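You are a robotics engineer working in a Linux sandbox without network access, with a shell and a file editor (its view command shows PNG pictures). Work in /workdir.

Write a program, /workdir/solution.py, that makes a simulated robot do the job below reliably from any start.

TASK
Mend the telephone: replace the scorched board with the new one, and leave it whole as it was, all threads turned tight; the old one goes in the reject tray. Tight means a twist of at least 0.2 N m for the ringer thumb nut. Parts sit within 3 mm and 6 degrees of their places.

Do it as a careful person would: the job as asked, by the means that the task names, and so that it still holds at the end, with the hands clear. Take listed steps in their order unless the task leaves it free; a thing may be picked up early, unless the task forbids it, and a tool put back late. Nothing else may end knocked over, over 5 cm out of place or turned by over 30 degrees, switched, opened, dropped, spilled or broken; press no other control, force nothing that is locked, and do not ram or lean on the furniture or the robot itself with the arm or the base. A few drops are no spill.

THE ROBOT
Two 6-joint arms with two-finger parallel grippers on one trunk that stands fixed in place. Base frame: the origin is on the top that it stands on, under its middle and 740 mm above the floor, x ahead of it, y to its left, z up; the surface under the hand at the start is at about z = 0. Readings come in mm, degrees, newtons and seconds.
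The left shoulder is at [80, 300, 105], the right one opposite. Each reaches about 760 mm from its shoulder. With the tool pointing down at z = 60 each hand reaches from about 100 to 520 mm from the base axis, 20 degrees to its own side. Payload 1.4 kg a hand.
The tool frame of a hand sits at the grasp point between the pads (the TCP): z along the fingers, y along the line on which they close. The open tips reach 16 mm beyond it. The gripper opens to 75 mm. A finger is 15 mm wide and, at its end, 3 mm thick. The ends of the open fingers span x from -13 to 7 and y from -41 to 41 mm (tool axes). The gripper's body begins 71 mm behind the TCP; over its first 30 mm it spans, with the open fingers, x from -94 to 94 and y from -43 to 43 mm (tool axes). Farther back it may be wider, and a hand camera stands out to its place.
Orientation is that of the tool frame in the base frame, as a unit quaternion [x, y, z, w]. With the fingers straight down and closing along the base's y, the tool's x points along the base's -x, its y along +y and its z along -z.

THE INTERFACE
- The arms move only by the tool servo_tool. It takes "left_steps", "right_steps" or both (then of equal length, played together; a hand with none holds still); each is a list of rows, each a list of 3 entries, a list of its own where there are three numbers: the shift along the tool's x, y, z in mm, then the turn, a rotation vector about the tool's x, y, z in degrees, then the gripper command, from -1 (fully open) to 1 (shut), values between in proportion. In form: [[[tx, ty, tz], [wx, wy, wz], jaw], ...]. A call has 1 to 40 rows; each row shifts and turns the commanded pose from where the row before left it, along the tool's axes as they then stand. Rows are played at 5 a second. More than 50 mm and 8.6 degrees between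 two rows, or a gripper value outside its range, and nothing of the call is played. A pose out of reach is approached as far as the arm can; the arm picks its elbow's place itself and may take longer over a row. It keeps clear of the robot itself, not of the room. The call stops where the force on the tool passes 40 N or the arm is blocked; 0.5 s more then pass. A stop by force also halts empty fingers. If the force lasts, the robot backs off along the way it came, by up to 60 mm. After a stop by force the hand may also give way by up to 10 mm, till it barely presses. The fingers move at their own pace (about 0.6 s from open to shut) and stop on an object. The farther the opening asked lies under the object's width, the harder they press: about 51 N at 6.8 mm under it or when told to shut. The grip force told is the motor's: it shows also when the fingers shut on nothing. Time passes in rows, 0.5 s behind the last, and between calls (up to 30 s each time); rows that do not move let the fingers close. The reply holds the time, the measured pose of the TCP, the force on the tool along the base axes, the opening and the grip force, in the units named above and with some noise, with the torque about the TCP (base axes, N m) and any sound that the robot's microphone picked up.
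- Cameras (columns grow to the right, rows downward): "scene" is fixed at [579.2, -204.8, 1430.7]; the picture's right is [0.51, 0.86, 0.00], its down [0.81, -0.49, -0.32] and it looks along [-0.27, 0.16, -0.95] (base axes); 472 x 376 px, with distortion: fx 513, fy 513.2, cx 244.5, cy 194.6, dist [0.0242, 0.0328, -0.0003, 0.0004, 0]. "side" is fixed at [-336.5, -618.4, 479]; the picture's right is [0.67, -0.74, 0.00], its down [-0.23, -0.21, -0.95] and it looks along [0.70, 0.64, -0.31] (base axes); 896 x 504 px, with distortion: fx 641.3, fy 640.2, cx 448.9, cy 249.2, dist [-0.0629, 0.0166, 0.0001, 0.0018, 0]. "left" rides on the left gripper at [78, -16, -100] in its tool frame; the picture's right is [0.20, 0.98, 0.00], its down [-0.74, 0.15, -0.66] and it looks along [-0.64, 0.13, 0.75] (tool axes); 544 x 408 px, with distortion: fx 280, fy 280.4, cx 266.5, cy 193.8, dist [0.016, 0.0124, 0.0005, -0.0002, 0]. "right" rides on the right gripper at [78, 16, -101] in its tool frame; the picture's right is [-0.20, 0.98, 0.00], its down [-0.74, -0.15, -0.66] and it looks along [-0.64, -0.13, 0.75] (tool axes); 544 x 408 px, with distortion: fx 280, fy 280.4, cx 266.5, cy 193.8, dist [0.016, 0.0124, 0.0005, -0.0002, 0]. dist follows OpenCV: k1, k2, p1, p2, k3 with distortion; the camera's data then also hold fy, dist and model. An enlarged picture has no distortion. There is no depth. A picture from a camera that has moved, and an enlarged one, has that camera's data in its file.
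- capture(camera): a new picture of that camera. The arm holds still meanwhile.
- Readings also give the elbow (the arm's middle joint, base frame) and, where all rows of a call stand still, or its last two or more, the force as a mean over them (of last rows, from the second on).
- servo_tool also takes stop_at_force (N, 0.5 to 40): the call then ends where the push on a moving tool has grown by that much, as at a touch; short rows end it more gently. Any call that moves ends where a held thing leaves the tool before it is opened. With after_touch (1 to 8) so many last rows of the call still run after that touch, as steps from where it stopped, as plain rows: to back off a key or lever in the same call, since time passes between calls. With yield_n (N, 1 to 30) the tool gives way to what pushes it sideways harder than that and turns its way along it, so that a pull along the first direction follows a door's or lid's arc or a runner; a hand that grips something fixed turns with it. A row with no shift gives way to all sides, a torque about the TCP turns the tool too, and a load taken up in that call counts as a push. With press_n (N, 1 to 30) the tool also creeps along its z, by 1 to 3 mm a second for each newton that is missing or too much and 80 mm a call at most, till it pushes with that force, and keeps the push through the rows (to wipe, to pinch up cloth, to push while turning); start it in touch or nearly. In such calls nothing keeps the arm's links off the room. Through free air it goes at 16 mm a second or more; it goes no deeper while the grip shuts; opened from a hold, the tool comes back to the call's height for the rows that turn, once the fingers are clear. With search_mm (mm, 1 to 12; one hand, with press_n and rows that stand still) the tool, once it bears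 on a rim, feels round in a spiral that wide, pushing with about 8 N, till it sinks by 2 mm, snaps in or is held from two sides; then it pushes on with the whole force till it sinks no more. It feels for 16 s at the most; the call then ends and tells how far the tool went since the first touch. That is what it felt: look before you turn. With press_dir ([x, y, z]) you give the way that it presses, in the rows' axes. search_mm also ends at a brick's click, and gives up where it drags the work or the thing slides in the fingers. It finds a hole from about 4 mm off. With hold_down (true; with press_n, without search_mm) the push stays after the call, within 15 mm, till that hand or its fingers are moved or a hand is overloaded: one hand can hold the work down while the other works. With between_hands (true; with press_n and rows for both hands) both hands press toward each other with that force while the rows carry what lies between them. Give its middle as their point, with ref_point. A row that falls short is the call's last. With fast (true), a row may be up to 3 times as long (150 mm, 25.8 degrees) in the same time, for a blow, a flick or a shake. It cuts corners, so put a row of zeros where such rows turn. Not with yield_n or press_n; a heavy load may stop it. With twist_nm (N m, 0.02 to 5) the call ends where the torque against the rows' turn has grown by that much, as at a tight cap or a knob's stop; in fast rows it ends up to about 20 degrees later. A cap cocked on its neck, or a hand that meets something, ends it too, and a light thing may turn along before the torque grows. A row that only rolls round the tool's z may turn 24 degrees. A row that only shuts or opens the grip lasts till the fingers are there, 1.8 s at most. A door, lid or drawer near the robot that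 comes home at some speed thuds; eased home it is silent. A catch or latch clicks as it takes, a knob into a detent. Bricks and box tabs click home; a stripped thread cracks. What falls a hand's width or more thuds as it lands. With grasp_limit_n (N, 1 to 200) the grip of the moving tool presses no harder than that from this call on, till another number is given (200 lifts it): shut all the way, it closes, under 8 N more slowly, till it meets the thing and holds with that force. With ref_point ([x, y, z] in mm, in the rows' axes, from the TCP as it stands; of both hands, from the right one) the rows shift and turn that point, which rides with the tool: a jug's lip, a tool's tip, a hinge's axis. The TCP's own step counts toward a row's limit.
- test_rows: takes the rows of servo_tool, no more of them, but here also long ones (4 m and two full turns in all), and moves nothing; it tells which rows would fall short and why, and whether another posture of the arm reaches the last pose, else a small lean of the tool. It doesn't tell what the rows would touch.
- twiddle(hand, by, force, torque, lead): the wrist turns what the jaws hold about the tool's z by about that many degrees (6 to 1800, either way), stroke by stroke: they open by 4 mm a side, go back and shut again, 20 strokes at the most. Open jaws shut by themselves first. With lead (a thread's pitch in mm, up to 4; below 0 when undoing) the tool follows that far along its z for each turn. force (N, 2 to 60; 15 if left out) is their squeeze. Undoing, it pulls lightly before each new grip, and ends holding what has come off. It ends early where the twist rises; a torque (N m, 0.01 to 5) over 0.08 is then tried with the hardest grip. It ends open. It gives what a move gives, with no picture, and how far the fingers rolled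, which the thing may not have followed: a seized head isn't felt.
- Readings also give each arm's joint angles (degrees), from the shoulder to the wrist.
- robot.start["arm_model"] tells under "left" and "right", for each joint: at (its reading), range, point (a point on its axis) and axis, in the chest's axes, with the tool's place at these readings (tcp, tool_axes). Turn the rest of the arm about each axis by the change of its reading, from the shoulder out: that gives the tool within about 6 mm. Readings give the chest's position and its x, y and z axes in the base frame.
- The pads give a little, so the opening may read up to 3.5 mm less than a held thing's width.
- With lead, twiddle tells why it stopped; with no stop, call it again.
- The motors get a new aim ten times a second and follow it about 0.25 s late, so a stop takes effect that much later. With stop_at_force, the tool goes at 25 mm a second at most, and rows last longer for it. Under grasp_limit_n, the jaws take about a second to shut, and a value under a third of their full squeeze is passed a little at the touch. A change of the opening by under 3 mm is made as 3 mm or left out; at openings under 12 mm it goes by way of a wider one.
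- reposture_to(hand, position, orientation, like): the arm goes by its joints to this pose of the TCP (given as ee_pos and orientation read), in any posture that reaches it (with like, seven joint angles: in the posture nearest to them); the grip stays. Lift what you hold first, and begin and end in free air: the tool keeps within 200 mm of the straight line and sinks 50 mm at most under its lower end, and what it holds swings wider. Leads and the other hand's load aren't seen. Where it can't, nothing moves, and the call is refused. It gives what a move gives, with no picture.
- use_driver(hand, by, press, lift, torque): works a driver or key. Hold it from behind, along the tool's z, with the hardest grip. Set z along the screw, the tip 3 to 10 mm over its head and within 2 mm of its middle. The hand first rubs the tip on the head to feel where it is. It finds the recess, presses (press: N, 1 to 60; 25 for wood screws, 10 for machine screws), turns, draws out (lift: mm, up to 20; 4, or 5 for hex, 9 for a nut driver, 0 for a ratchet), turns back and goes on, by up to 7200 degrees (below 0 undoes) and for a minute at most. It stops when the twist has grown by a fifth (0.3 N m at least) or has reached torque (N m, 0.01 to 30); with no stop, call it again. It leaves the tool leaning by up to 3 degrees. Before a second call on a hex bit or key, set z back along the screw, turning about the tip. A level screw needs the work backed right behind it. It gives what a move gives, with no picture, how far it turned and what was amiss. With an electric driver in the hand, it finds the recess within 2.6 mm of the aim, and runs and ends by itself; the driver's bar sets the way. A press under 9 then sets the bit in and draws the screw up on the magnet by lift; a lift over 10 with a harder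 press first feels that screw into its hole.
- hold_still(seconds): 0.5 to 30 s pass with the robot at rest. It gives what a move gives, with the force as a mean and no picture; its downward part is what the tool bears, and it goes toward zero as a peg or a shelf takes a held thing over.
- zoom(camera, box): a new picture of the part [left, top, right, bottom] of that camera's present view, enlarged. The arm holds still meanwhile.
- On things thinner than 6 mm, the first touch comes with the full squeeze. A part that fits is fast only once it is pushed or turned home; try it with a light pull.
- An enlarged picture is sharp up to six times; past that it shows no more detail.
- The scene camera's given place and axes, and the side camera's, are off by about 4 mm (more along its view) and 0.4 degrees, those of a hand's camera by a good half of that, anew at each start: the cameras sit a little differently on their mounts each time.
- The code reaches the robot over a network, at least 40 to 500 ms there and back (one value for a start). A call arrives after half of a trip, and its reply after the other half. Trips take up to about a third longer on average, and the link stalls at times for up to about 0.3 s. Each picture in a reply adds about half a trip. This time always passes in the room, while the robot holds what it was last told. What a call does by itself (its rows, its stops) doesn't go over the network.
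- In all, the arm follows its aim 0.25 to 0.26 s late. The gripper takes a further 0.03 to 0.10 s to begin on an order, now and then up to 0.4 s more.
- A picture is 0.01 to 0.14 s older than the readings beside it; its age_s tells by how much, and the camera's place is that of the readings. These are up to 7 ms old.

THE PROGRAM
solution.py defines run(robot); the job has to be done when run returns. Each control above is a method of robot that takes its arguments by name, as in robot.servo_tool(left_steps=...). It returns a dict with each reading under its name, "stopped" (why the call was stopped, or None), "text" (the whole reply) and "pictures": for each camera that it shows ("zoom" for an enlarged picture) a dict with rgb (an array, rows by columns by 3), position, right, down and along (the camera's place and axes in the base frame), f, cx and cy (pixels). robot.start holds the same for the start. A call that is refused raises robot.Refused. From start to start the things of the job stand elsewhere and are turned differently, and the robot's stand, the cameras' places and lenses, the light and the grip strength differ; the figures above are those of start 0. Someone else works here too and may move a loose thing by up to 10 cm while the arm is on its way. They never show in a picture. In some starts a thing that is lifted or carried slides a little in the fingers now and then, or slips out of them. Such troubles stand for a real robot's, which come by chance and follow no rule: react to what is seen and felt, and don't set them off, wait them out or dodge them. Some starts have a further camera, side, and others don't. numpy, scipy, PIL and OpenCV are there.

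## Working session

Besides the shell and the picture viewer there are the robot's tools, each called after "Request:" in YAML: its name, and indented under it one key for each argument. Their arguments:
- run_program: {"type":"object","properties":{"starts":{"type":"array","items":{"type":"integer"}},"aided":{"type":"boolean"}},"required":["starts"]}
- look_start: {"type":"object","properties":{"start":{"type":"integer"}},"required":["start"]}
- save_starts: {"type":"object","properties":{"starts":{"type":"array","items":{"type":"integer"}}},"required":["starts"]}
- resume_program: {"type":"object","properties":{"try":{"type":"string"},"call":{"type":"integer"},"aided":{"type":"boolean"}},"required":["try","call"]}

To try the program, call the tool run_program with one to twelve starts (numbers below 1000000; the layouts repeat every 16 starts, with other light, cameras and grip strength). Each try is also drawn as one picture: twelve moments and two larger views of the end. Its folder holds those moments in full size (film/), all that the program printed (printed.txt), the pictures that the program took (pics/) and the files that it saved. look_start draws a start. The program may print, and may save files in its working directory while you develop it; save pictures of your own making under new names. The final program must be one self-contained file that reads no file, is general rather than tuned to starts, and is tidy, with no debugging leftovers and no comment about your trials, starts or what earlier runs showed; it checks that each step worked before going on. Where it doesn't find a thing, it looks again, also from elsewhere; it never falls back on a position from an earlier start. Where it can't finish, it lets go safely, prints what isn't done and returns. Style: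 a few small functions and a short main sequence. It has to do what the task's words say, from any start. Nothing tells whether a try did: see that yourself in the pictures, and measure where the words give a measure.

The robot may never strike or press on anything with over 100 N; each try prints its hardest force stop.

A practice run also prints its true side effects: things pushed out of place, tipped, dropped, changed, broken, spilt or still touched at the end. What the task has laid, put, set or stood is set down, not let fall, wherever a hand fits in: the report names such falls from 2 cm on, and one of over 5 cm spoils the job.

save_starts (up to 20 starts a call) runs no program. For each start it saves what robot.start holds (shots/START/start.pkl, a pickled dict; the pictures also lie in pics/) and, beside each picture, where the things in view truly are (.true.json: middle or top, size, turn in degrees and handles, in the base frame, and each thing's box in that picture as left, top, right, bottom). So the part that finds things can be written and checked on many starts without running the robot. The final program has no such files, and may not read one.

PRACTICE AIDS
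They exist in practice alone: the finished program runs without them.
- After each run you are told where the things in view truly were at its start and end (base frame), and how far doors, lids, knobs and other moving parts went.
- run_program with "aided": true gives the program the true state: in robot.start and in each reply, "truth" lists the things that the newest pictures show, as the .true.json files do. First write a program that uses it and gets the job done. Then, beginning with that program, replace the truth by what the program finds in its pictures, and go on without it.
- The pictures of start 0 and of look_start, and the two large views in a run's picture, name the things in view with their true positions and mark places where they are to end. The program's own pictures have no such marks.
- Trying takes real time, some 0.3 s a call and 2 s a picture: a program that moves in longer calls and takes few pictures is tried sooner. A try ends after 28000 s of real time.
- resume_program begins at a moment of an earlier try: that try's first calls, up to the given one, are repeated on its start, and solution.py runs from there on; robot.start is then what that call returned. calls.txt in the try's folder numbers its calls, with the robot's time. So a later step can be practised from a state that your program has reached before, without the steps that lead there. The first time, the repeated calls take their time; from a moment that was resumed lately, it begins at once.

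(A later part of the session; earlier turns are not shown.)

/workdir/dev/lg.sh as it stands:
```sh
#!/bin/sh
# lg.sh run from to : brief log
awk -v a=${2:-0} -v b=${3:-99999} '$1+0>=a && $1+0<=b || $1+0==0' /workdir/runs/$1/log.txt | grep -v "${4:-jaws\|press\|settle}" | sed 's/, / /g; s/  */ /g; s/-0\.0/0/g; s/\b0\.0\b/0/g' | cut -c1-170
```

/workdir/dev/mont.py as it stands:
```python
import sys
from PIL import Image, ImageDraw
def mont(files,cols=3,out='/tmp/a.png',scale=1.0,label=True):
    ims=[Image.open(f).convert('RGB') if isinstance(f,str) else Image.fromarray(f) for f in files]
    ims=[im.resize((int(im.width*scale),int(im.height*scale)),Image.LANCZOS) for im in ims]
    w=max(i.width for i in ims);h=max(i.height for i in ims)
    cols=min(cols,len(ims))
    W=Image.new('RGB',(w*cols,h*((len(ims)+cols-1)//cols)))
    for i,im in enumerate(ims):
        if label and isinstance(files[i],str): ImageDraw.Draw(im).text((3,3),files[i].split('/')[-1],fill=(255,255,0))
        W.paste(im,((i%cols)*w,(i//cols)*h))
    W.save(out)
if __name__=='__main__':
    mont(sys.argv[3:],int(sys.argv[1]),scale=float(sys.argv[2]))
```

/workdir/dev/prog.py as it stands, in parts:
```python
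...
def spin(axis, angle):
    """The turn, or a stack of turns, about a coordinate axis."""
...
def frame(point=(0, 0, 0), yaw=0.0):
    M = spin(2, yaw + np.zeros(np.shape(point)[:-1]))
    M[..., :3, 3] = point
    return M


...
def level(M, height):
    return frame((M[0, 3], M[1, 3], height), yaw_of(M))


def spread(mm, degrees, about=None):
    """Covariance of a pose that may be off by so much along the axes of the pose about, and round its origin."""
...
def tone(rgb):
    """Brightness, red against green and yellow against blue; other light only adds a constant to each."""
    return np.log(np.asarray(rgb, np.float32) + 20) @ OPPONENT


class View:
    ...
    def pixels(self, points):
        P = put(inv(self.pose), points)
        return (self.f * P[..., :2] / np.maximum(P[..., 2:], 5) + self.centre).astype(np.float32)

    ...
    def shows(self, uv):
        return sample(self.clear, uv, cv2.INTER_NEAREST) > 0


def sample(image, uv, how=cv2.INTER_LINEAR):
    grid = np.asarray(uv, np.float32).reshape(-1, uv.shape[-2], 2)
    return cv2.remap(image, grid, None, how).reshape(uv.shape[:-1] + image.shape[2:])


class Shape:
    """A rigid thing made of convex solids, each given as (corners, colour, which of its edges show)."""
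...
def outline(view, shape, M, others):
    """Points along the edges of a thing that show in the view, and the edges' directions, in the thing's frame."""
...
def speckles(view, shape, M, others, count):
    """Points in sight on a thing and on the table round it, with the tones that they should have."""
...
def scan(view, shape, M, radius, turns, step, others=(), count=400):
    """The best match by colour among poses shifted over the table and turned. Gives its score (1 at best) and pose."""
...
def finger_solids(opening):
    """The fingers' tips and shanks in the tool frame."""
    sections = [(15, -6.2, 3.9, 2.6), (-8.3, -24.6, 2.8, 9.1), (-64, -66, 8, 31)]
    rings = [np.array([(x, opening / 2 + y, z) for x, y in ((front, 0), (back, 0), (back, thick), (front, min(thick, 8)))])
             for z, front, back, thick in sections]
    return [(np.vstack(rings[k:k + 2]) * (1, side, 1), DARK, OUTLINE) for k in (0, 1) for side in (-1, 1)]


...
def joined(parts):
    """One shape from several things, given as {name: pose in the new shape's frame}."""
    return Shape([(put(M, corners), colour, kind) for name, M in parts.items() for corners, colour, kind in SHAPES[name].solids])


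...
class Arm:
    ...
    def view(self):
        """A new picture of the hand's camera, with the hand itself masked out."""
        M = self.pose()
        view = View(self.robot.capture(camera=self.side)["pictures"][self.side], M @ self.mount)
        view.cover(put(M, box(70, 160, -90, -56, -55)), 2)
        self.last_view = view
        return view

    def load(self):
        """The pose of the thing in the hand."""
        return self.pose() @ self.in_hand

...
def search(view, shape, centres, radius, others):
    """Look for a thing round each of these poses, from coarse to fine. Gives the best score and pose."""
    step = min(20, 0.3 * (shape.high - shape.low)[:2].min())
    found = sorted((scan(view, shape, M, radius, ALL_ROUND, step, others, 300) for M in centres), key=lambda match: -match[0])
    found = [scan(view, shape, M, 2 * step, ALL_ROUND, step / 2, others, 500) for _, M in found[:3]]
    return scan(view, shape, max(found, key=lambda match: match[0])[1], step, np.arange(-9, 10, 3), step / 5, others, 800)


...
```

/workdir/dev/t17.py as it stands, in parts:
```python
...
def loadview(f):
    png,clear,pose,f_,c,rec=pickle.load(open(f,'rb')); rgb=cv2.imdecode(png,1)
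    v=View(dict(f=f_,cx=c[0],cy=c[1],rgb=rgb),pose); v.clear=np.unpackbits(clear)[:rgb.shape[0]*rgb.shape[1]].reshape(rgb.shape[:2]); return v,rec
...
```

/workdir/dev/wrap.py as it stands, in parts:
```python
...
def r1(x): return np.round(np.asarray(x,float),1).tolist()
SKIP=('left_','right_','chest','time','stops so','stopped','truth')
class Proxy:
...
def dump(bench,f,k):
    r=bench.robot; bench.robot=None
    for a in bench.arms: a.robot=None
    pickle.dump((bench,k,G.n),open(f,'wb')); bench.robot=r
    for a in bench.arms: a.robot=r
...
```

```bash
cd /workdir; for s in 0 1 2 4 5 7 11 13; do tail -1 runs/032_start$s/log.txt; done; sh dev/lg.sh 032_start1 45 110 | head -50; echo; sh dev/lg.sh 032_start2 40 70; echo;  sh dev/lg.sh 032_start4 60 90
```

```text
 943  1758  real 2239 cpu 165 MB 190
 166   363  real 418 cpu 63 MB 231
 127   256  real 327 cpu 51 MB 190
 104   246  real 280 cpu 41 MB 190
 886  1685  real 2171 cpu 144 MB 232
 834  1714  real 2193 cpu 156 MB 208
 908  1778  real 2343 cpu 188 MB 189
 646  1323  real 1741 cpu 194 MB 210
 0 0 survey
 46 123 look base [0.55 10] 0.54 [0.38 0.28] moved [0.1 0.1 0.1 -0.1 0 -0.2] arm [1.7 -0.7 0.4] T[6.8 6.5 0.1 -0.7] 0
 48 126 look base [0.56 10] 0.56 [0.35 0.33] moved [0.2 -0.2 0.1 0 -0.1 0.2] arm [0.2 0.1 0.2] T[6.9 6.3 0.1 -0.5] 0
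 52 133 LOST base [0.56 0.19 0.04] [0.24 0.28 0.34]
 52 133 PRINT handset: the base is not to be seen
 52 133 back_off
 53 135 back_off
 56 140 find_again base
 60 147 identify 0.32 [271.8 -190.7 -0.3 -58.3 0.4]
 60 147 reach_for handset right tilt0
 60 147 train base
 62 154 look base [0.54 10] 0.54 [0.82 0.82] moved [0.3 -0.9 -0.3 0.1 0 0.1] arm [-0.4 -0.1 -0.6] T[5.0 5.4 -0.3 -0.2] 0
 64 157 look base [0.54 10] 0.54 [0.76 0.76] moved [0.3 -0.2 0.1 0 0 -0.2] arm [-0.1 -0.1 0.1] T[5.3 5.2 0.1 -0.4] 0
 68 163 look base [0.56 10] 0.56 [0.72 0.72] moved [-0.8 -0.2 0 -0.1 0 0.2] arm [0 0.1 -0.1] T[4.5 5.0 0 -0.2] 0
 68 163 lift
 72 170 held handset [0.36] slid [-0.2 -0.1 0.2 0.1 0.1 0] o 33.6 T[4.5 8.3 4.4 -0.2] 8
 72 170 carry
 74 183 set_down
 75 183 held handset [0.39] slid [0.1 -0.1 -0.3 0.3 0.1 0.2] o 33.6 T[12.1 -10.2 3.5 -0.2] 1
 77 188 touch_down 1.7
 79 190 withdraw handset
 82 195 look handset [0.48 10] 0.44 [0.4 0.62] moved [2.5 1.8 0 0 0 -0.6] arm [-1.0 -0.3 1.1] T[15.6 -8.4 0 -0.6] 0
 82 195 ==== STEP 2 put_aside housing real 245 cpu 39
 82 195 reach_for housing right tilt12
 82 195 train base
 84 202 look base [0.57 10] 0.56 [0.28 0.35] moved [2.7 2.0 -0.1 0.1 -0.1 -0.1] arm [0.1 -0.1 0] T[7.2 7.0 -0.1 -0.3] 0
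 86 206 look base [0.54 10] 0.54 [0.26 0.08] moved [0.1 -0.1 -0.1 0 -0.1 0.1] arm [0 0 0] T[7.3 6.8 -0.1 -0.3] 0
 90 212 LOST base [0.49 0.15 0.08] [0.13 0.08 0]
 90 212 PRINT housing: the base is not to be seen
 90 212 back_off
 91 214 back_off
 94 220 find_again base
 98 227 identify 0.31 [273.7 -191.3 -1.2 -58.2 0.2]
 98 227 reach_for housing right tilt12
 98 227 train base
 100 232 look base [0.56 10] 0.56 [0.28 0.33] moved [0.9 -0.9 0 0 0 -0.2] arm [0 0.1 0] T[7.1 6.7 0 -0.5] 0
 102 235 look base [0.55 10] 0.54 [0.26 0.06] moved [0.1 0.2 0.1 0 -0.1 0.1] arm [0 0 0.1] T[7.2 6.8 0.1 -0.4] 0
 105 240 LOST base [0.49 0.14 0.06] [0.11 0.08 0]
 105 240 PRINT housing: the base is not to be seen
 105 240 back_off
 106 243 back_off
 109 248 find_again base

 0 0 survey
 40 105 ! ['head pan tilt: [12.2 56.8]']
 41 105 look base [0.49 10] 0.49 [0.41 0.41] moved [-0.6 0 0.2 0 0 -0.1] arm [-0.1 0 0.1] T[1.8 6.0 0.2 0.2] 0
 42 109 ! ['head pan tilt: [12.2 56.8]']
 43 110 ! ['head pan tilt: [12.2 56.8]']
 44 111 ! ['head pan tilt: [12.2 56.8]']
 45 111 LOST base [0.45 0.4 0.06] [0.14 0.14 0.23]
 45 111 PRINT housing: the base is not to be seen
 45 111 back_off
 46 113 ! ['head pan tilt: [12.2 56.8]']
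 47 114 ! ['head pan tilt: [12.2 56.8]']
 48 117 ! ['head pan tilt: [12.2 56.8]']
 48 117 back_off
 49 118 ! ['head pan tilt: [12.2 56.8]']
 49 118 find_again base
 50 122 ! ['head pan tilt: [12.2 56.8]']
 52 125 ! ['head pan tilt: [12.2 56.8]']
 53 125 identify 0.37 [271.7 96.6 -1.5 -57.9 0.4]
 53 125 reach_for housing left tilt18
 53 125 train base
 54 129 ! ['head pan tilt: [12.2 56.8]']
 55 129 look base [0.49 10] 0.49 [0.63 0.63] moved [1.1 -0.2 0 0 0 0] arm [0 0 0] T[1.9 6.1 0 0.1] 0
 56 132 ! ['head pan tilt: [12.2 56.8]']
 57 132 look base [0.49 10] 0.48 [0.42 0.42] moved [-0.1 -0.2 0 0.1 0.1 0] arm [0 0 0] T[1.8 5.8 0 0.1] 0
 58 136 ! ['head pan tilt: [12.2 56.8]']
 59 137 ! ['head pan tilt: [12.2 56.8]']
 60 137 LOST base [0.45 0.45 0.08] [0.14 0.14 0.2]
 60 137 PRINT housing: the base is not to be seen
 60 137 back_off
 61 139 ! ['head pan tilt: [12.2 56.8]']
 62 140 ! ['head pan tilt: [12.2 56.8]']
 63 143 ! ['head pan tilt: [12.2 56.8]']
 63 143 back_off
 64 144 ! ['head pan tilt: [12.2 56.8]']
 64 144 find_again base
 65 148 ! ['head pan tilt: [12.2 56.8]']
 67 151 ! ['head pan tilt: [12.2 56.8]']
 68 151 identify 0.34 [271.4 98.1 -1.9 -57.8 0.5]
 68 151 reach_for housing left tilt18
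 68 151 train base
 69 155 ! ['head pan tilt: [12.2 56.8]']
 70 155 look base [0.48 10] 0.48 [0.63 0.63] moved [2.5 0 -0.3 0.1 0 0] arm [0.1 0 -0.1] T[1.9 6.7 -0.3 0.2] 0

 0 0 survey
 62 144 identify 0.25 [293.2 260.0 -1.6 -79.4 0.6]
 62 144 reach_for housing left tilt12
 62 144 train housing
 64 150 LOST housing [0.42 0.17 0.09] [0.18 0.21 0.26]
 64 150 PRINT housing: the housing is not to be seen
 64 150 back_off
 66 154 back_off
 67 155 find_again housing
 71 164 identify 0.25 [293.0 258.6 0.3 -79.3 0.3]
 71 164 reach_for housing left tilt12
 71 164 train housing
 73 171 LOST housing [0.4 0.18 0.1] [0.18 0.21 0.26]
 73 171 PRINT housing: the housing is not to be seen
 73 171 back_off
 75 175 back_off
 76 176 find_again housing
 80 186 identify 0.26 [293.8 258.2 -1.4 -79.5 0.7]
 80 186 reach_for housing left tilt12
 80 186 train housing
 82 193 LOST housing [0.41 0.17 0.1] [0.19 0.21 0.27]
 82 193 PRINT housing: the housing is not to be seen
 82 193 back_off
 84 197 back_off
 85 198 find_again housing
 89 208 identify 0.26 [294.0 257.4 -0.2 -79.5 0.9]
 89 208 reach_for housing left tilt12
 89 208 train housing
```

```bash
cd /workdir && sed -i "s/SKIP=('left_',/SKIP=('head pan','left_',/" dev/wrap.py; for s in 1 2 4 7 13; do ls runs/032_start$s/dbg/*lost*.jpg | head -4; done; python dev/mont.py 3 0.65 runs/032_start1/dbg/v0052_lost*.jpg runs/032_start1/dbg/v0090_lost*.jpg runs/032_start2/dbg/v0045_lost*.jpg runs/032_start4/dbg/v0064_lost*.jpg $(ls runs/032_start7/dbg/*lost*.jpg) $(ls runs/032_start13/dbg/*lost*.jpg)
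```

```text
runs/032_start1/dbg/v0052_lost_base.jpg
runs/032_start1/dbg/v0090_lost_base.jpg
runs/032_start1/dbg/v0105_lost_base.jpg
runs/032_start1/dbg/v0117_lost_base.jpg
runs/032_start2/dbg/v0045_lost_base.jpg
runs/032_start2/dbg/v0060_lost_base.jpg
runs/032_start2/dbg/v0075_lost_base.jpg
runs/032_start2/dbg/v0090_lost_base.jpg
runs/032_start4/dbg/v0055_lost_housing.jpg
runs/032_start4/dbg/v0064_lost_housing.jpg
runs/032_start4/dbg/v0073_lost_housing.jpg
runs/032_start4/dbg/v0082_lost_housing.jpg
runs/032_start7/dbg/v0367_lost_ringer.jpg
runs/032_start7/dbg/v0382_lost_ringer.jpg
runs/032_start7/dbg/v0508_lost_base.jpg
runs/032_start13/dbg/v0466_lost_scorchedboard.jpg
```

View /tmp/a.png

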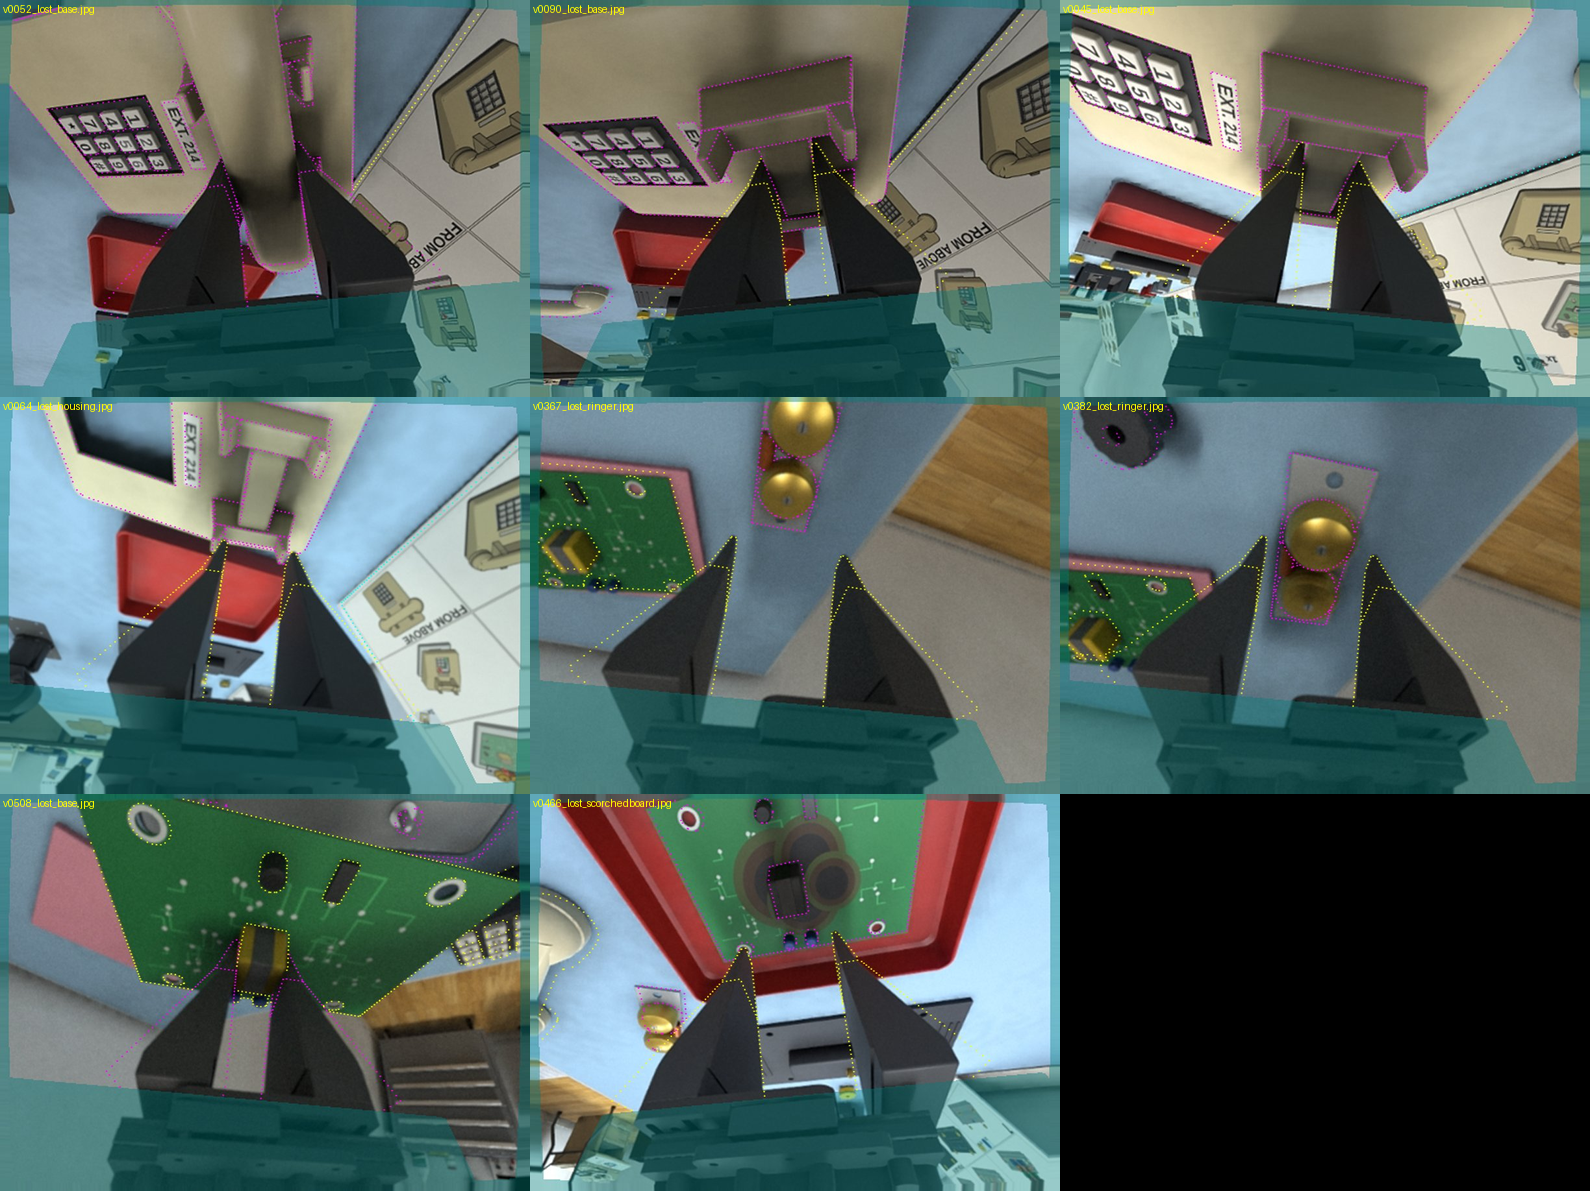

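```bash
cd /workdir/dev && sed -n 1,12p t17.py; ls ../runs/032_start*/dbg/*.pkl | grep -v "held_\|ident" | wc -l; for s in 0 1 2 4 5 7 11 13; do grep -h "look \|LOST" ../runs/032_start$s/log.txt; done | python -c "
import sys,re,collections,numpy as np
D=collections.defaultdict(list)
for l in sys.stdin:
    m=re.search(r'look (.*?) \[.*?\] ([\d.]+) \[(.*?)\]',l)
    if m: D[m[1]].append((float(m[2]),max([float(x) for x in m[3].split(',') if x] or [np.nan])))
for k,v in D.items():
    v=np.array(v); print(k,len(v),np.percentile(v[:,0],[0,5,50,100]).round(2),np.nanpercentile(v[:,1],[0,5,50]).round(2))
"
```

```text
from dv import *
def loadview(f):
    png,clear,pose,f_,c,rec=pickle.load(open(f,'rb')); rgb=cv2.imdecode(png,1)
    v=View(dict(f=f_,cx=c[0],cy=c[1],rgb=rgb),pose); v.clear=np.unpackbits(clear)[:rgb.shape[0]*rgb.shape[1]].reshape(rgb.shape[:2]); return v,rec
if __name__=='__main__':
  b,k,n=pickle.load(open('../runs/026_start0/state8.pkl','rb')); v,rec=loadview('../runs/026_start0/dbg/v0427_lost_base.pkl'); a=b.arms[0]
  def count(name,M,hand,root='base'):
    H=M@hand; v.pose=H@a.mount; pile=b.pile(root)
    return len(outline(v,joined(pile),b.poses[root],[(SHAPES[name],M),(Shape(finger_solids(28)),H)])[0])
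  del b.poses['new board']
  for name in ('new board','ringer','left nut','keypad','housing','handset'):
    for pt,hd,w,_ in GRIPS[name][:4]:
831
base 672 [0.04 0.37 0.46 0.76] [0.25 0.53 0.81]
handset 15 [0.4  0.41 0.44 0.49] [0.6  0.61 0.82]
housing 16 [0.38 0.39 0.41 0.45] [0.62 0.63 0.66]
keypad 14 [0.54 0.54 0.6  0.68] [0.7  0.71 0.78]
left nut 14 [0.32 0.39 0.53 0.59] [0.61 0.62 0.83]
right nut 14 [0.47 0.48 0.56 0.59] [0.83 0.84 0.87]
ringer 18 [0.31 0.32 0.36 0.48] [0.84 0.85 0.87]
tray 5 [0.48 0.51 0.66 0.76] [0.62 0.66 0.85]
scorched board 11 [0.49 0.5  0.56 0.69] [0.28 0.28 0.84]
new board 29 [0.51 0.52 0.57 0.7 ] [0.65 0.71 0.77]
```

```bash
cd /workdir/dev && cat > t27.py <<'E'
from t17 import *
import random,collections
random.seed(1); rng=np.random.default_rng(0)
fs=[f for f in sorted(glob.glob('../runs/032_start*/dbg/*.pkl')) if 'held_' not in f and 'ident' not in f]
fs=[f for f in fs if '_base' not in f or 'lost' in f or random.random()<0.15]
def chroma(view,shape,M,others):
    P,wanted=speckles(view,shape,M,others,600); uv=view.pixels(P); ok=view.shows(uv) if len(P) else []
    if np.sum(ok)<10: return 0,0,np.zeros(3)
    d=(sample(cv2.GaussianBlur(tone(view.rgb),(0,0),1),uv)-wanted)[ok]
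    return (norm(d*(0.3,1,1),axis=1)<0.25).mean(),(norm((d-np.median(d,0))*(0.3,1,1),axis=1)<0.15).mean(),np.median(d,0)
out=[]
for f in fs:
    v,rec=loadview(f); pile=rec['pile']; shape=joined(pile)
    others=[(SHAPES[n],M) for n,M in rec['poses'].items() if n not in pile and n not in('tray','pad')]+[(Shape(finger_solids(rec['opening'])),rec['hand'])]
    if rec['held']: others.append((SHAPES[rec['held']],rec['hand']@rec['in_hand']))
    M=rec.get('found',level(rec['poses'][rec['root']],0)); loose=spread((10,10,1.5),(0.6,0.6,6))
    M,_,e=fit(v,shape,M,loose,others,reaches=(6,3,3))
    def meas(M,e): return (e,len(outline(v,shape,M,others)[0]),scan(v,shape,M,0,[0],2,others)[0],*chroma(v,shape,M,others)[:2])
    pos=meas(M,e); neg=[]
    for k in range(8):
        a=rng.uniform(0,6.3); S=frame(rng.uniform(20,110)*np.array([np.cos(a),np.sin(a),0]))@M@spin(2,rng.uniform(-30,30))
        N=fit(v,shape,S,loose,others,reaches=(12,8,5,3))[0]; N,_,e=fit(v,shape,S,loose,others,N,(5,3,3))
        if norm((N-M)[:3,3])>10 and e>0: neg.append(meas(N,e))
    out.append((f,rec['root'],pos,neg,chroma(v,shape,M,others)[2]))
pickle.dump(out,open('/tmp/acc.pkl','wb'))
E
time python t27.py; cat > t28.py <<'E'
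import pickle,numpy as np
np.set_printoptions(precision=2,suppress=True,linewidth=170)
D=pickle.load(open('/tmp/acc.pkl','rb'))
for r in sorted({d[1] for d in D}):
    P=np.array([d[2] for d in D if d[1]==r]); N=np.array([n for d in D if d[1]==r for n in d[3]])
    print(r,len(P),len(N)); print('  pos min',P.min(0),'p10',np.percentile(P,10,0)); print('  neg max',N.max(0),'p97',np.percentile(N,97,0))
    print('  worst neg',*N[np.argsort(-N[:,0])[:3]])
for d in D:
    if 'lost' in d[0] and ('start7' in d[0] or 'start13' in d[0] or '052' in d[0]or '045' in d[0]or '090' in d[0] or '064' in d[0]) or d[2][0]<0.33: print(d[0][8:],np.array(d[2]),d[4])
E
python t28.py
```

```text
base 105 829
  pos min [ 0.26 91.    0.07  0.75  0.49] p10 [  0.4  354.     0.18   0.8    0.6 ]
  neg max [   0.76 1045.      0.63    1.      0.9 ] p97 [  0.16 726.64   0.47   0.92   0.63]
  worst neg [ 0.76 43.    0.01  0.9   0.9 ] [ 0.67 90.    0.    0.91  0.67] [  0.53 146.     0.49   0.95   0.82]
handset 15 118
  pos min [  0.4  104.     0.4    0.85   0.41] p10 [  0.42 108.     0.63   0.89   0.49]
  neg max [  0.39 163.     0.74   0.94   0.61] p97 [  0.31 154.47   0.64   0.86   0.54]
  worst neg [  0.39 139.     0.74   0.87   0.5 ] [  0.37 123.     0.71   0.87   0.59] [  0.36 134.     0.63   0.85   0.47]
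housing 22 175
  pos min [  0.38 358.     0.13   0.74   0.52] p10 [  0.4  418.3    0.18   0.85   0.57]
  neg max [  0.19 598.     0.49   0.83   0.69] p97 [  0.11 541.34   0.45   0.74   0.6 ]
  worst neg [  0.19 320.     0.47   0.71   0.61] [  0.15 407.     0.19   0.43   0.29] [  0.14 467.     0.34   0.74   0.55]
keypad 14 112
  pos min [  0.54 360.     0.71   0.96   0.83] p10 [  0.56 365.     0.72   0.97   0.85]
  neg max [  0.46 574.     0.64   0.9    0.9 ] p97 [  0.37 525.74   0.54   0.81   0.74]
  worst neg [  0.46 250.     0.58   0.78   0.71] [  0.45 357.     0.64   0.8    0.77] [  0.41 356.     0.62   0.8    0.76]
left nut 14 88
  pos min [ 0.37 43.    0.61  0.83  0.65] p10 [ 0.45 43.    0.63  0.84  0.7 ]
  neg max [ 0.2  67.    0.65  0.99  0.93] p97 [ 0.11 64.39  0.33  0.99  0.72]
  worst neg [ 0.2  30.    0.3   0.52  0.45] [ 0.15 45.    0.33  0.4   0.55] [ 0.12 32.    0.    0.08  0.48]
new board 29 229
  pos min [  0.52 133.     0.65   0.34   0.35] p10 [  0.54 171.8    0.72   0.48   0.4 ]
  neg max [  0.35 348.     0.56   0.69   0.59] p97 [  0.19 302.     0.41   0.62   0.44]
  worst neg [ 0.35 52.    0.27  0.46  0.13] [  0.31 335.     0.12   0.37   0.26] [  0.3  252.     0.52   0.69   0.34]
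right nut 14 91
  pos min [ 0.48 41.    0.82  0.96  0.74] p10 [ 0.5  42.6   0.84  0.97  0.79]
  neg max [ 0.25 80.    0.7   1.    0.77] p97 [ 0.15 73.    0.43  0.98  0.69]
  worst neg [ 0.25 24.    0.06  0.19  0.66] [ 0.16 24.    0.51  1.    0.57] [ 0.15 34.    0.39  0.95  0.77]
ringer 20 155
  pos min [  0.3  141.     0.84   0.64   0.59] p10 [  0.32 147.7    0.85   0.67   0.61]
  neg max [  0.28 234.     0.59   0.86   0.68] p97 [  0.16 207.76   0.4    0.74   0.6 ]
  worst neg [ 0.28 66.    0.31  0.51  0.45] [  0.2  206.     0.33   0.51   0.44] [ 0.2  54.    0.3   0.48  0.42]
scorched board 12 96
  pos min [  0.5  158.     0.24   0.37   0.03] p10 [  0.52 160.1    0.27   0.38   0.04]
  neg max [  0.26 318.     0.58   0.7    0.58] p97 [  0.23 274.45   0.45   0.61   0.44]
  worst neg [  0.26 164.     0.44   0.59   0.44] [  0.25 245.     0.1    0.33   0.01] [  0.25 245.     0.29   0.55   0.44]
tray 5 38
  pos min [ 0.49 50.    0.61  0.57  0.43] p10 [ 0.57 60.    0.69  0.62  0.46]
  neg max [  0.57 105.     0.62   0.6    0.67] p97 [ 0.57 91.    0.5   0.58  0.62]
  worst neg [ 0.57 43.    0.4   0.41  0.12] [ 0.57 44.    0.44  0.42  0.4 ] [ 0.56 87.    0.22  0.33  0.13]
032_start1/dbg/v0052_lost_base.pkl [  0.56 571.     0.24   0.87   0.61] [-0.2  -0.01 -0.04]
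032_start1/dbg/v0090_lost_base.pkl [  0.49 583.     0.13   0.85   0.65] [-0.27 -0.01 -0.04]
032_start13/dbg/v0466_lost_scorchedboard.pkl [  0.54 233.     0.24   0.43   0.08] [ 0.02  0.26 -0.03]
032_start2/dbg/v0045_lost_base.pkl [  0.45 595.     0.14   0.91   0.7 ] [-0.16 -0.02 -0.05]
032_start2/dbg/v0090_lost_base.pkl [  0.46 602.     0.14   0.91   0.7 ] [-0.19 -0.02 -0.04]
032_start4/dbg/v0064_lost_housing.pkl [  0.42 468.     0.18   0.85   0.66] [-0.02 -0.08 -0.07]
032_start7/dbg/v0367_lost_ringer.pkl [  0.3  145.     0.87   0.82   0.66] [-0.22  0.04  0.1 ]
032_start7/dbg/v0382_lost_ringer.pkl [  0.31 202.     0.86   0.72   0.65] [-0.27  0.04  0.1 ]
032_start7/dbg/v0391_ringer.pkl [  0.33 175.     0.87   0.81   0.7 ] [-0.24  0.04  0.1 ]
032_start7/dbg/v0396_ringer.pkl [  0.32 204.     0.84   0.66   0.61] [-0.27  0.04  0.1 ]
032_start7/dbg/v0409_ringer.pkl [  0.32 174.     0.87   0.81   0.71] [-0.24  0.04  0.1 ]
032_start7/dbg/v0508_lost_base.pkl [ 0.26 91.    0.07  1.    0.85] [-0.3  -0.04  0.03]
real	2m58.945s
user	4m47.151s
sys	0m3.405s
```

```bash
cd /workdir && n=$(grep "STEP 13" runs/032_start5/log.txt | awk '{print $1}'); sh dev/lg.sh 032_start5 $n 9999 "press\|train"; echo;  sh dev/lg.sh 032_start7 470 512 "press\|train"; echo; n=$(grep "STEP 14" runs/032_start11/log.txt | awk '{print $1}'); sh dev/lg.sh 032_start11 $((n+12)) $((n+62)) "press\|train\|back_off"
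```

```text
 0 0 survey
 860 1648 look base [0.54 10] 0.53 [0.8 0.8] moved [0 -0.4 0.1 0.1 0 0.1] arm [0.1 0 0] T[0.8 8.5 0.1 -1.6] 0
 860 1648 misfit [0.8 0.6 1.9]
 860 1648 ==== STEP 13 put_back housing real 2147 cpu 142
 860 1648 reach_for housing left tilt30
 861 1654 ! ['head pan tilt: [41.2 48.3]']
 862 1654 look housing [0.42 10] 0.42 [0.66 0.66] moved [0.5 1.3 0.2 -0.2 0.2 -0.4] arm [0.6 -0.3 0.6] T[-4.1 2.1 0.2 -1.4] 0
 863 1656 ! ['head pan tilt: [41.2 48.3]']
 864 1656 look housing [0.41 10] 0.4 [0.63 0.63] moved [0.6 0.2 0.1 -0.2 0.2 0] arm [0.2 -0.1 0] T[-3.5 2.3 0.1 -1.3] 0
 865 1659 ! ['head pan tilt: [41.2 48.3]']
 866 1660 ! ['head pan tilt: [41.2 48.3]']
 867 1660 ! ['head pan tilt: [41.2 48.3]']
 868 1661 ! ['head pan tilt: [41.2 48.3]']
 869 1662 ! ['head pan tilt: [41.2 48.3]']
 870 1663 ! ['head pan tilt: [41.2 48.3]']
 871 1663 ! ['head pan tilt: [41.2 48.3]']
 871 1663 settle 7 [-4.9 -1.2 -3.2 0.1 -0.8 0]
 872 1666 ! ['head pan tilt: [41.2 48.3]']
 873 1667 ! ['head pan tilt: [41.2 48.3]']
 873 1667 PRINT housing: the fingers met something on the way to the housing
 873 1667 back_off
 874 1668 ! ['head pan tilt: [41.2 48.3]']
 875 1670 ! ['head pan tilt: [41.2 48.3]']
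 875 1670 back_off
 876 1672 ! ['head pan tilt: [41.2 48.3]']
 876 1672 reach_for housing left tilt30
 877 1673 ! ['head pan tilt: [41.2 48.3]']
 878 1673 look housing [0.41 10] 0.41 [0.67 0.67] moved [-0.9 -1.2 0.2 -0.2 0.2 0.2] arm [0.3 -0.2 0] T[-4.4 2.1 0.2 -1.1] 0
 879 1676 ! ['head pan tilt: [41.2 48.3]']
 880 1676 look housing [0.43 10] 0.42 [0.64 0.64] moved [1.2 -1.3 -0.2 -0.1 0.2 0.1] arm [0.1 -0.3 -0.3] T[-3.2 0.8 -0.2 -1.0] 0
 881 1678 ! ['head pan tilt: [41.2 48.3]']
 881 1678 settle 0 [-0.4 -0.3 0 0.1 0.1 0.2]
 882 1679 ! ['head pan tilt: [41.2 48.3]']
 882 1679 jaws 0 -> 21.6 [-0.1 0.4 0]
 883 1679 look housing [0.4 10] 0.4 [0.62 0.62] moved [-0.1 -0.4 -0.1 -0.2 0.2 0.1] arm [0 -0.1 -0.2] T[-3.3 0.4 -0.1 -0.9] 0
 883 1679 lift
 884 1682 ! ['head pan tilt: [41.2 48.3]']
 885 1684 ! ['head pan tilt: [41.2 48.3]']
 886 1685 ! ['head pan tilt: [41.2 48.3]']
 886 1685 EXC Traceback (most recent call last):
 File "/workdir/dev/prog.py" line 1585 in run
 File "/workdir/dev/prog.py" line 1561 in attempt
 File "/workdir/dev/prog.py" line 1379 in put_back
 File "/workdir/dev/prog.py" line 1360 in fetch
 File "/workdir/dev/prog.py" line 1251 in pick
 File "/workdir/dev/prog.py" line 1242 in lift
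 File "/workdir/dev/prog.py" line 557 in settle
 File "/workdir/dev/prog.py" line 520 in play
 File "/workdir/dev/prog.py" line 67 in change
numpy.linalg.LinAlgError: SVD did not converge

 886 1685 real 2171 cpu 144 MB 232

 0 0 survey
 470 948 look new board [0.55 10] 0.55 [0.74 0.74] moved [-0.2 -1.1 0.1 0 0.1 0] arm [0.1 -0.1 0.1] T[-1.1 -0.5 0.1 0.2] 0
 470 948 lift
 471 951 ! ['head pan tilt: [39.6 53.2]']
 472 953 ! ['head pan tilt: [39.6 53.2]']
 473 954 ! ['head pan tilt: [39.6 53.2]']
 474 955 ! ['head pan tilt: [39.6 53.2]']
 475 956 ! ['head pan tilt: [39.6 53.2]']
 476 956 ! ['head pan tilt: [39.6 53.2]']
 477 957 ! ['head pan tilt: [39.6 53.2]']
 478 958 ! ['head pan tilt: [39.6 53.2]']
 478 958 settle 7 [15.1 3.0 12.2 -1.0 3.4 0.4]
 479 958 held new board [0.54] slid [0.1 0 0 0 0.1 0] o 21.2 T[0.2 0.4 4.7 0.1] 3
 479 958 lower_onto_base
 479 958 approach
 480 963 ! ['head pan tilt: [39.6 53.2]']
 481 963 held new board [0.5] slid [-0.1 0 0.1 0.1 -0.1 0] o 21.2 T[1.1 2.0 3.2 0.1] 3
 481 963 look base [0.32 10] 0.32 [0.47 0.32] moved [0.7 1.4 -0.1 0.1 0 -0.1] arm [0 0.1 0] T[0.6 2.6 -0.1 -0.5] 0
 481 963 sights 102 [4.1 28.5 39.8]
 481 963 carry
 482 966 ! ['head pan tilt: [39.6 53.2]']
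 483 968 ! ['head pan tilt: [39.6 53.2]']
 483 968 line_up
 484 968 held new board [0.48] slid [0.1 0 0 0 0 0] o 21.2 T[0.3 2.4 0.1 -0.5] 0
 484 968 look base [0.54] 0.54 [] moved [-0.6 -0.2 -0.5 0 0 0] arm [-0.2 -0.2 -0.4] T[0 2.4 -0.5 -0.5] 0
 485 969 ! ['head pan tilt: [39.6 53.2]']
 486 970 ! ['head pan tilt: [39.6 53.2]']
 487 971 ! ['head pan tilt: [39.6 53.2]']
 487 971 settle 3 [0.4 0.2 0.2 0 0 0]
 488 971 held new board [0.48] slid [0 0 0 0 0 0] o 21.2 T[0 2.2 0.1 0.5] 0
 488 971 look base [0.43] 0.43 [] moved [-0.2 0.2 -0.3 0 -0.1 -0.1] arm [-0.1 -0.1 -0.2] T[-0.2 2.6 -0.3 -0.6] 0
 489 973 ! ['head pan tilt: [39.6 53.2]']
 489 973 touch_down 13.1
 490 973 held new board [0.47] slid [0 0.1 0.1 0.9 0 -0.1] o 21.5 T[-0.5 2.1 -1.0 0.3] 0
 490 973 misfit [2.7 0.1 13.4]
 490 973 lift
 491 976 ! ['head pan tilt: [39.6 53.2]']
 492 978 ! ['head pan tilt: [39.6 53.2]']
 492 978 settle 1 [0.8 0.9 -0.3 -0.2 0.1 0]
 493 978 held new board [0.52] slid [-0.1 0 0.1 0 0 0.1] o 21.5 T[0.7 2.5 0 0.4] 0
 493 978 approach
 494 982 ! ['head pan tilt: [39.6 53.2]']
 495 982 held new board [0.44] slid [0 0 -0.1 0 0.2 -0.2] o 21.5 T[0.9 2.6 1.0 0.1] 1
 495 982 look base [0.73 10] 0.73 [0.33 0.58] moved [-3.6 -4.8 0 0 0 -0.3] arm [0.1 -0.1 0] T[-3.9 -2.2 0 -0.9] 0
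 495 982 sights 107 [5.0 27.2 54.9]
 495 982 carry
 496 984 ! ['head pan tilt: [39.6 53.2]']
 497 986 ! ['head pan tilt: [39.6 53.2]']
 497 986 line_up
 498 986 held new board [0.47] slid [0.1 -0.1 0.1 -0.1 -0.1 0.2] o 21.5 T[-0.5 2.8 -0.1 0.2] 0
 498 986 look base [0.13] 0.13 [] moved [-0.1 -1.1 0 0 0 -0.1] arm [0 0 0] T[-3.9 -3.3 0 -1.0] 0
 499 988 ! ['head pan tilt: [39.6 53.2]']
 500 989 ! ['head pan tilt: [39.6 53.2]']
 500 989 settle 2 [0.3 0.2 0.1 -0.1 -0.2 0]
 501 989 held new board [0.47] slid [0 0 0 0 0 0] o 21.5 T[-0.6 2.6 0.8 0.1] 0
 501 989 look base [0.04] 0.04 [] moved [0 -0.3 0 0 0 0] arm [0 0 0] T[-3.9 -3.5 0 -1.0] 0
 502 992 ! ['head pan tilt: [39.6 53.2]']
 502 992 touch_down 13.6
 503 992 held new board [0.46] slid [0 0 0.1 0.3 -0.2 -0.1] o 21.5 T[-1.1 2.2 -0.4 0.7] 1
 503 992 misfit [3.1 0.3 14.2]
 503 992 lift
 504 995 ! ['head pan tilt: [39.6 53.2]']
 505 997 ! ['head pan tilt: [39.6 53.2]']
 505 997 settle 1 [2.3 1.7 1.0 -0.3 0.2 0.3]
 506 997 held new board [0.53] slid [-0.1 0 0 0 0 0] o 21.5 T[0.6 2.7 0.9 -0.4] 0
 506 997 approach
 507 1000 ! ['head pan tilt: [39.6 53.2]']
 508 1000 held new board [0.49] slid [0 0 0 -0.1 0 0] o 21.5 T[-1.8 1.8 0.2 -0.3] 0
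 508 1000 LOST base [0.52 0.19 0.04] [0.1 0.07 0.04]
 508 1000 PRINT new board: the base is not to be seen
 508 1000 back_off
 509 1002 ! ['head pan tilt: [39.6 53.2]']
 510 1005 ! ['head pan tilt: [39.6 53.2]']
 510 1005 back_off
 511 1006 ! ['head pan tilt: [39.6 53.2]']
 511 1006 find_again base
 512 1012 ! ['head pan tilt: [39.6 53.2]']

 0 0 survey
 871 1707 held handset [0.44] slid [1.0 0.1 -0.4 0.2 -0.1 -0.1] o 33.6 T[6.1 1.3 -0.7 0.2] 0
 871 1707 look base [0.62 10] 0.61 [0.83 0.83] moved [-0.3 0.5 -0.1 0 0 0] arm [0 0 0] T[3.3 0.3 -0.1 0.3] 0
 871 1707 sights 84 [45.3 111.8 140.1]
 871 1707 carry
 873 1711 line_up
 874 1711 held handset [0.48] slid [0.3 0 -0.3 0.2 0 0] o 33.6 T[6.1 0.9 0.2 -0.5] 1
 874 1711 look base [0.56] 0.56 [] moved [0 -0.3 -0.2 0 0 0.1] arm [-0.1 0 -0.2] T[3.3 0 -0.2 0.4] 0
 877 1715 settle 3 [-0.2 0.2 0.1 0.2 0.1 0]
 878 1715 held handset [0.43] slid [-0.7 0 1.0 -0.4 -0.4 -0.1] o 33.6 T[5.1 -0.1 1.4 -0.9] 1
 878 1715 look base [0.55] 0.55 [] moved [0.7 -0.4 -0.1 0 0 -0.1] arm [0 0.1 -0.2] T[4.0 -0.4 -0.1 0.3] 0
 880 1717 settle 2 [-0.2 -0.1 -0.5 0.1 0.1 0.1]
 881 1717 held handset [0.45] slid [-0.2 0 0.1 -0.2 0 0] o 33.6 T[5.7 -0.4 0.4 -0.9] 0
 881 1717 look base [0.55] 0.55 [] moved [0.3 -0.1 0 -0.1 0 -0.1] arm [0 0.1 -0.1] T[4.3 -0.5 0 0.3] 0
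 882 1719 touch_down 0.1
 883 1719 held handset [0.49] slid [-0.1 -0.2 0.4 -0.1 0 0.2] o 33.6 T[6.0 0.3 1.5 -0.5] 1
 883 1719 misfit [0.5 0.2 2.4]
 883 1719 line_up
 884 1719 held handset [0.49] slid [-0.9 0.1 0.3 0.4 0.2 -0.2] o 33.6 T[5.1 0.6 1.5 -0.6] 1
 884 1719 look base [0.51] 0.51 [] moved [0.1 0.1 -0.4 0.1 0 0.2] arm [0 0 -0.1] T[4.3 -0.3 -0.4 0.5] 0
 887 1723 settle 3 [-0.4 0.4 0 0 0 0.1]
 888 1723 held handset [0.52] slid [-0.3 0 0.1 0.3 0 -0.1] o 33.6 T[4.3 0.9 1.5 -0.6] 0
 888 1723 look base [0.53] 0.53 [] moved [-0.2 0.1 0.1 0 0 -0.1] arm [0 0 0] T[4.2 -0.2 0.1 0.4] 0
 890 1725 jaws 52 -> 51.6 [0 0 -0.1]
 890 1725 withdraw handset
 892 1729 inspect handset
 894 1734 look base [0.43 10] 0.41 [0.57 0.58] moved [0.7 -0.4 -0.2 0 -0.1 0.1] arm [-0.2 -0.1 -0.1] T[4.9 -0.6 -0.2 0.4] 0
 894 1734 misfit [2.4 2.9 2.0]
 894 1734 plan_places handset
 894 1734 PRINT handset: there is no room on the table
 896 1741 plan_places handset
 896 1741 PRINT handset: there is no room on the table
 898 1748 plan_places handset
 898 1748 PRINT handset: there is no room on the table
 901 1756 plan_places handset
 901 1756 PRINT handset: there is no room on the table
 903 1762 plan_places handset
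 903 1762 PRINT handset: there is no room on the table
 905 1769 plan_places handset
 905 1769 PRINT handset: there is no room on the table
 905 1769 PRINT gave up on the handset; not done: put back (handset)
 905 1769 leave
 908 1778 DONE
 908 1778 real 2343 cpu 188 MB 189
```

```bash
cd /workdir && sed -i 's/| grep -v "${4/| grep -v "head pan" | grep -v "${4/' dev/lg.sh; grep -n "STEP [4-7]" runs/032_start13/log.txt; n=$(grep "STEP 4" runs/032_start13/log.txt | awk '{print $1}'); sh dev/lg.sh 032_start13 $n $((n+125)) "press\|train\|back_off\|jaws\|settle" | awk '!/look base/ || NR%2' | cut -c1-150
```

```text
71:  83   173  ==== STEP 4 put_aside left nut real 234 cpu 36
251: 289   559  ==== STEP 5 put_aside right nut real 828 cpu 68
369: 423   849  ==== STEP 6 put_aside ringer real 1278 cpu 90
388: 444   887  ==== STEP 7 reject scorched board real 1321 cpu 93
 0 0 survey
 83 173 look keypad [0.65 10] 0.65 [0.79 0.79] moved [-1.2 0.8 0.1 0 0 0.2] arm [0.2 0.1 0.6] T[0.7 2.4 0.1 0.7] 0
 83 173 ==== STEP 4 put_aside left nut real 234 cpu 36
 83 173 unscrew left nut left tilt18
 83 173 take_hold left nut left tilt18
 83 173 reach_for left nut left tilt18
 85 178 look base [0.5 10] 0.5 [0.83 0.83] moved [1.7 0.2 -0.4 0 0.1 0] arm [-0.5 0 -0.5] T[-2.3 1.6 -0.4 0.9] 0
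 92 192 stroke to 160 at 161 F [-2.9 3.8 7.4] [-0.45 -0.29 04] off [-4.4 1.2 29.1]
 96 199 look base [0.47 10] 0.46 [0.79 0.79] moved [0.9 -0.2 0.1 0.1 0 -0.1] arm [0.1 0.4 0.1] T[-3.3 1.7 0.1 1.1] 0
 96 199 nut_height 0.2
 100 208 stroke to 160 at 160 F [-0.5 0.9 10.4] [-0.44 08 05] off [-0.2 0.2 29.5]
 104 214 look base [0.46 10] 0.46 [0.77 0.77] moved [-0.1 0.1 -0.1 0 0.1 0] arm [0 0 0] T[-3.2 1.8 -0.1 1.3] 0
 104 214 nut_height 0.2
 108 224 stroke to 160 at 160 F [-0.9 2.5 8.9] [-0.4 0.01 01] off [-1.1 0.7 29.1]
 112 231 look base [0.47 10] 0.46 [0.78 0.78] moved [0 -0.2 0 0 0.1 -0.2] arm [0 0 0] T[-3.3 1.5 0 1.2] 0
 112 231 nut_height 0.4
 116 240 stroke to 160 at 161 F [-1.2 3.1 8.5] [-0.37 -0.16 05] off [-0.6 0.6 28.4]
 120 247 look base [0.46 10] 0.45 [0.77 0.77] moved [-0.1 0.2 0.1 0.1 0.1 -0.3] arm [0.1 -0.1 0.2] T[-3.2 2.0 0.1 1.1] 0
 120 247 nut_height 1.0
 124 256 stroke to 160 at 161 F [-0.7 2.2 7.9] [-0.4 0.04 02] off [-0.5 0.3 27.5]
 128 263 look base [0.47 10] 0.46 [0.77 0.77] moved [-0.8 -0.1 -0.3 0 0 -0.1] arm [-0.1 -0.1 -0.1] T[-3.4 1.7 -0.3 1.3] 0
 128 263 nut_height 0.9
 132 272 stroke to 160 at 160 F [ 3.2 -0.4 10. ] [ 0. 0.25 03] off [-0.7 1.0 28.9]
 136 279 look base [0.46 10] 0.45 [0.78 0.78] moved [0.3 -0.1 0.1 0.1 0.1 -0.4] arm [0.1 0 0.1] T[-3.7 1.6 0.1 1.2] 0
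 136 279 nut_height 1.5
 146 293 stroke to 160 at 160 F [-0.9 1.3 8.4] [-0.22 -0.13 0.02] off [2.7 0.2 30.9]
 150 300 look base [0.47 10] 0.46 [0.78 0.78] moved [-0.8 -0.4 -0.3 0 0.1 -0.2] arm [-0.1 0 -0.1] T[-3.4 1.6 -0.3 1.3] 0
 150 300 nut_height 1.5
 155 312 stroke to 160 at 160 F [ 2.1 -1.2 11.2] [-0.18 01 02] off [0.9 0.5 29.6]
 159 318 look base [0.46 10] 0.46 [0.77 0.77] moved [-0.1 0 0.1 0 0.1 -0.2] arm [0.1 0 0.1] T[-2.8 1.8 0.1 1.2] 0
 159 318 nut_height 2.1
 165 330 stroke to 160 at 160 F [0.4 0.9 8.3] [05 0.01 04] off [0.6 0.1 27.4]
 169 337 look base [0.47 10] 0.47 [0.79 0.79] moved [-0.8 -0.4 0 0 0 -0.2] arm [-0.1 0 0] T[-3.2 1.8 0 1.3] 0
 169 337 nut_height 2.3
 174 348 stroke to 160 at 160 F [-1. 1.6 8.8] [-0.14 08 0. ] off [-0.3 0.4 30.6]
 178 354 look base [0.46 10] 0.46 [0.8 0.8] moved [-1.0 -0.1 -0.1 0 0.1 -0.2] arm [-0.1 -0.1 0] T[-3.4 1.9 -0.1 1.3] 0
 178 354 nut_height 2.6
 183 366 stroke to 160 at 160 F [ 2.2 -1.6 10.5] [-0.25 0.13 03] off [0.1 0.5 30.1]
 187 372 look base [0.47 10] 0.47 [0.78 0.78] moved [-0.6 -0.6 0 0 0 -0.2] arm [-0.1 0 0] T[-3.4 1.6 0 1.2] 0
 187 372 nut_height 2.8
 193 384 stroke to 160 at 160 F [-0.5 0.5 8.6] [05 0.01 04] off [0.5 1.0 29.5]
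 197 391 look base [0.46 10] 0.46 [0.78 0.78] moved [-0.2 -0.5 0 0 0.1 -0.2] arm [0 0 0] T[-3.5 1.8 0 0.9] 0
 197 391 nut_height 3.2
 203 403 stroke to 160 at 160 F [-1. 1.5 8.2] [-0.34 -0.16 0. ] off [1.4 1.3 29.6]
 207 410 look base [0.47 10] 0.47 [0.78 0.78] moved [0.5 -0.1 0.1 0 0.1 -0.3] arm [0.1 0 0.1] T[-2.1 1.5 0.1 1.2] 0
 207 410 nut_height 3.7
```

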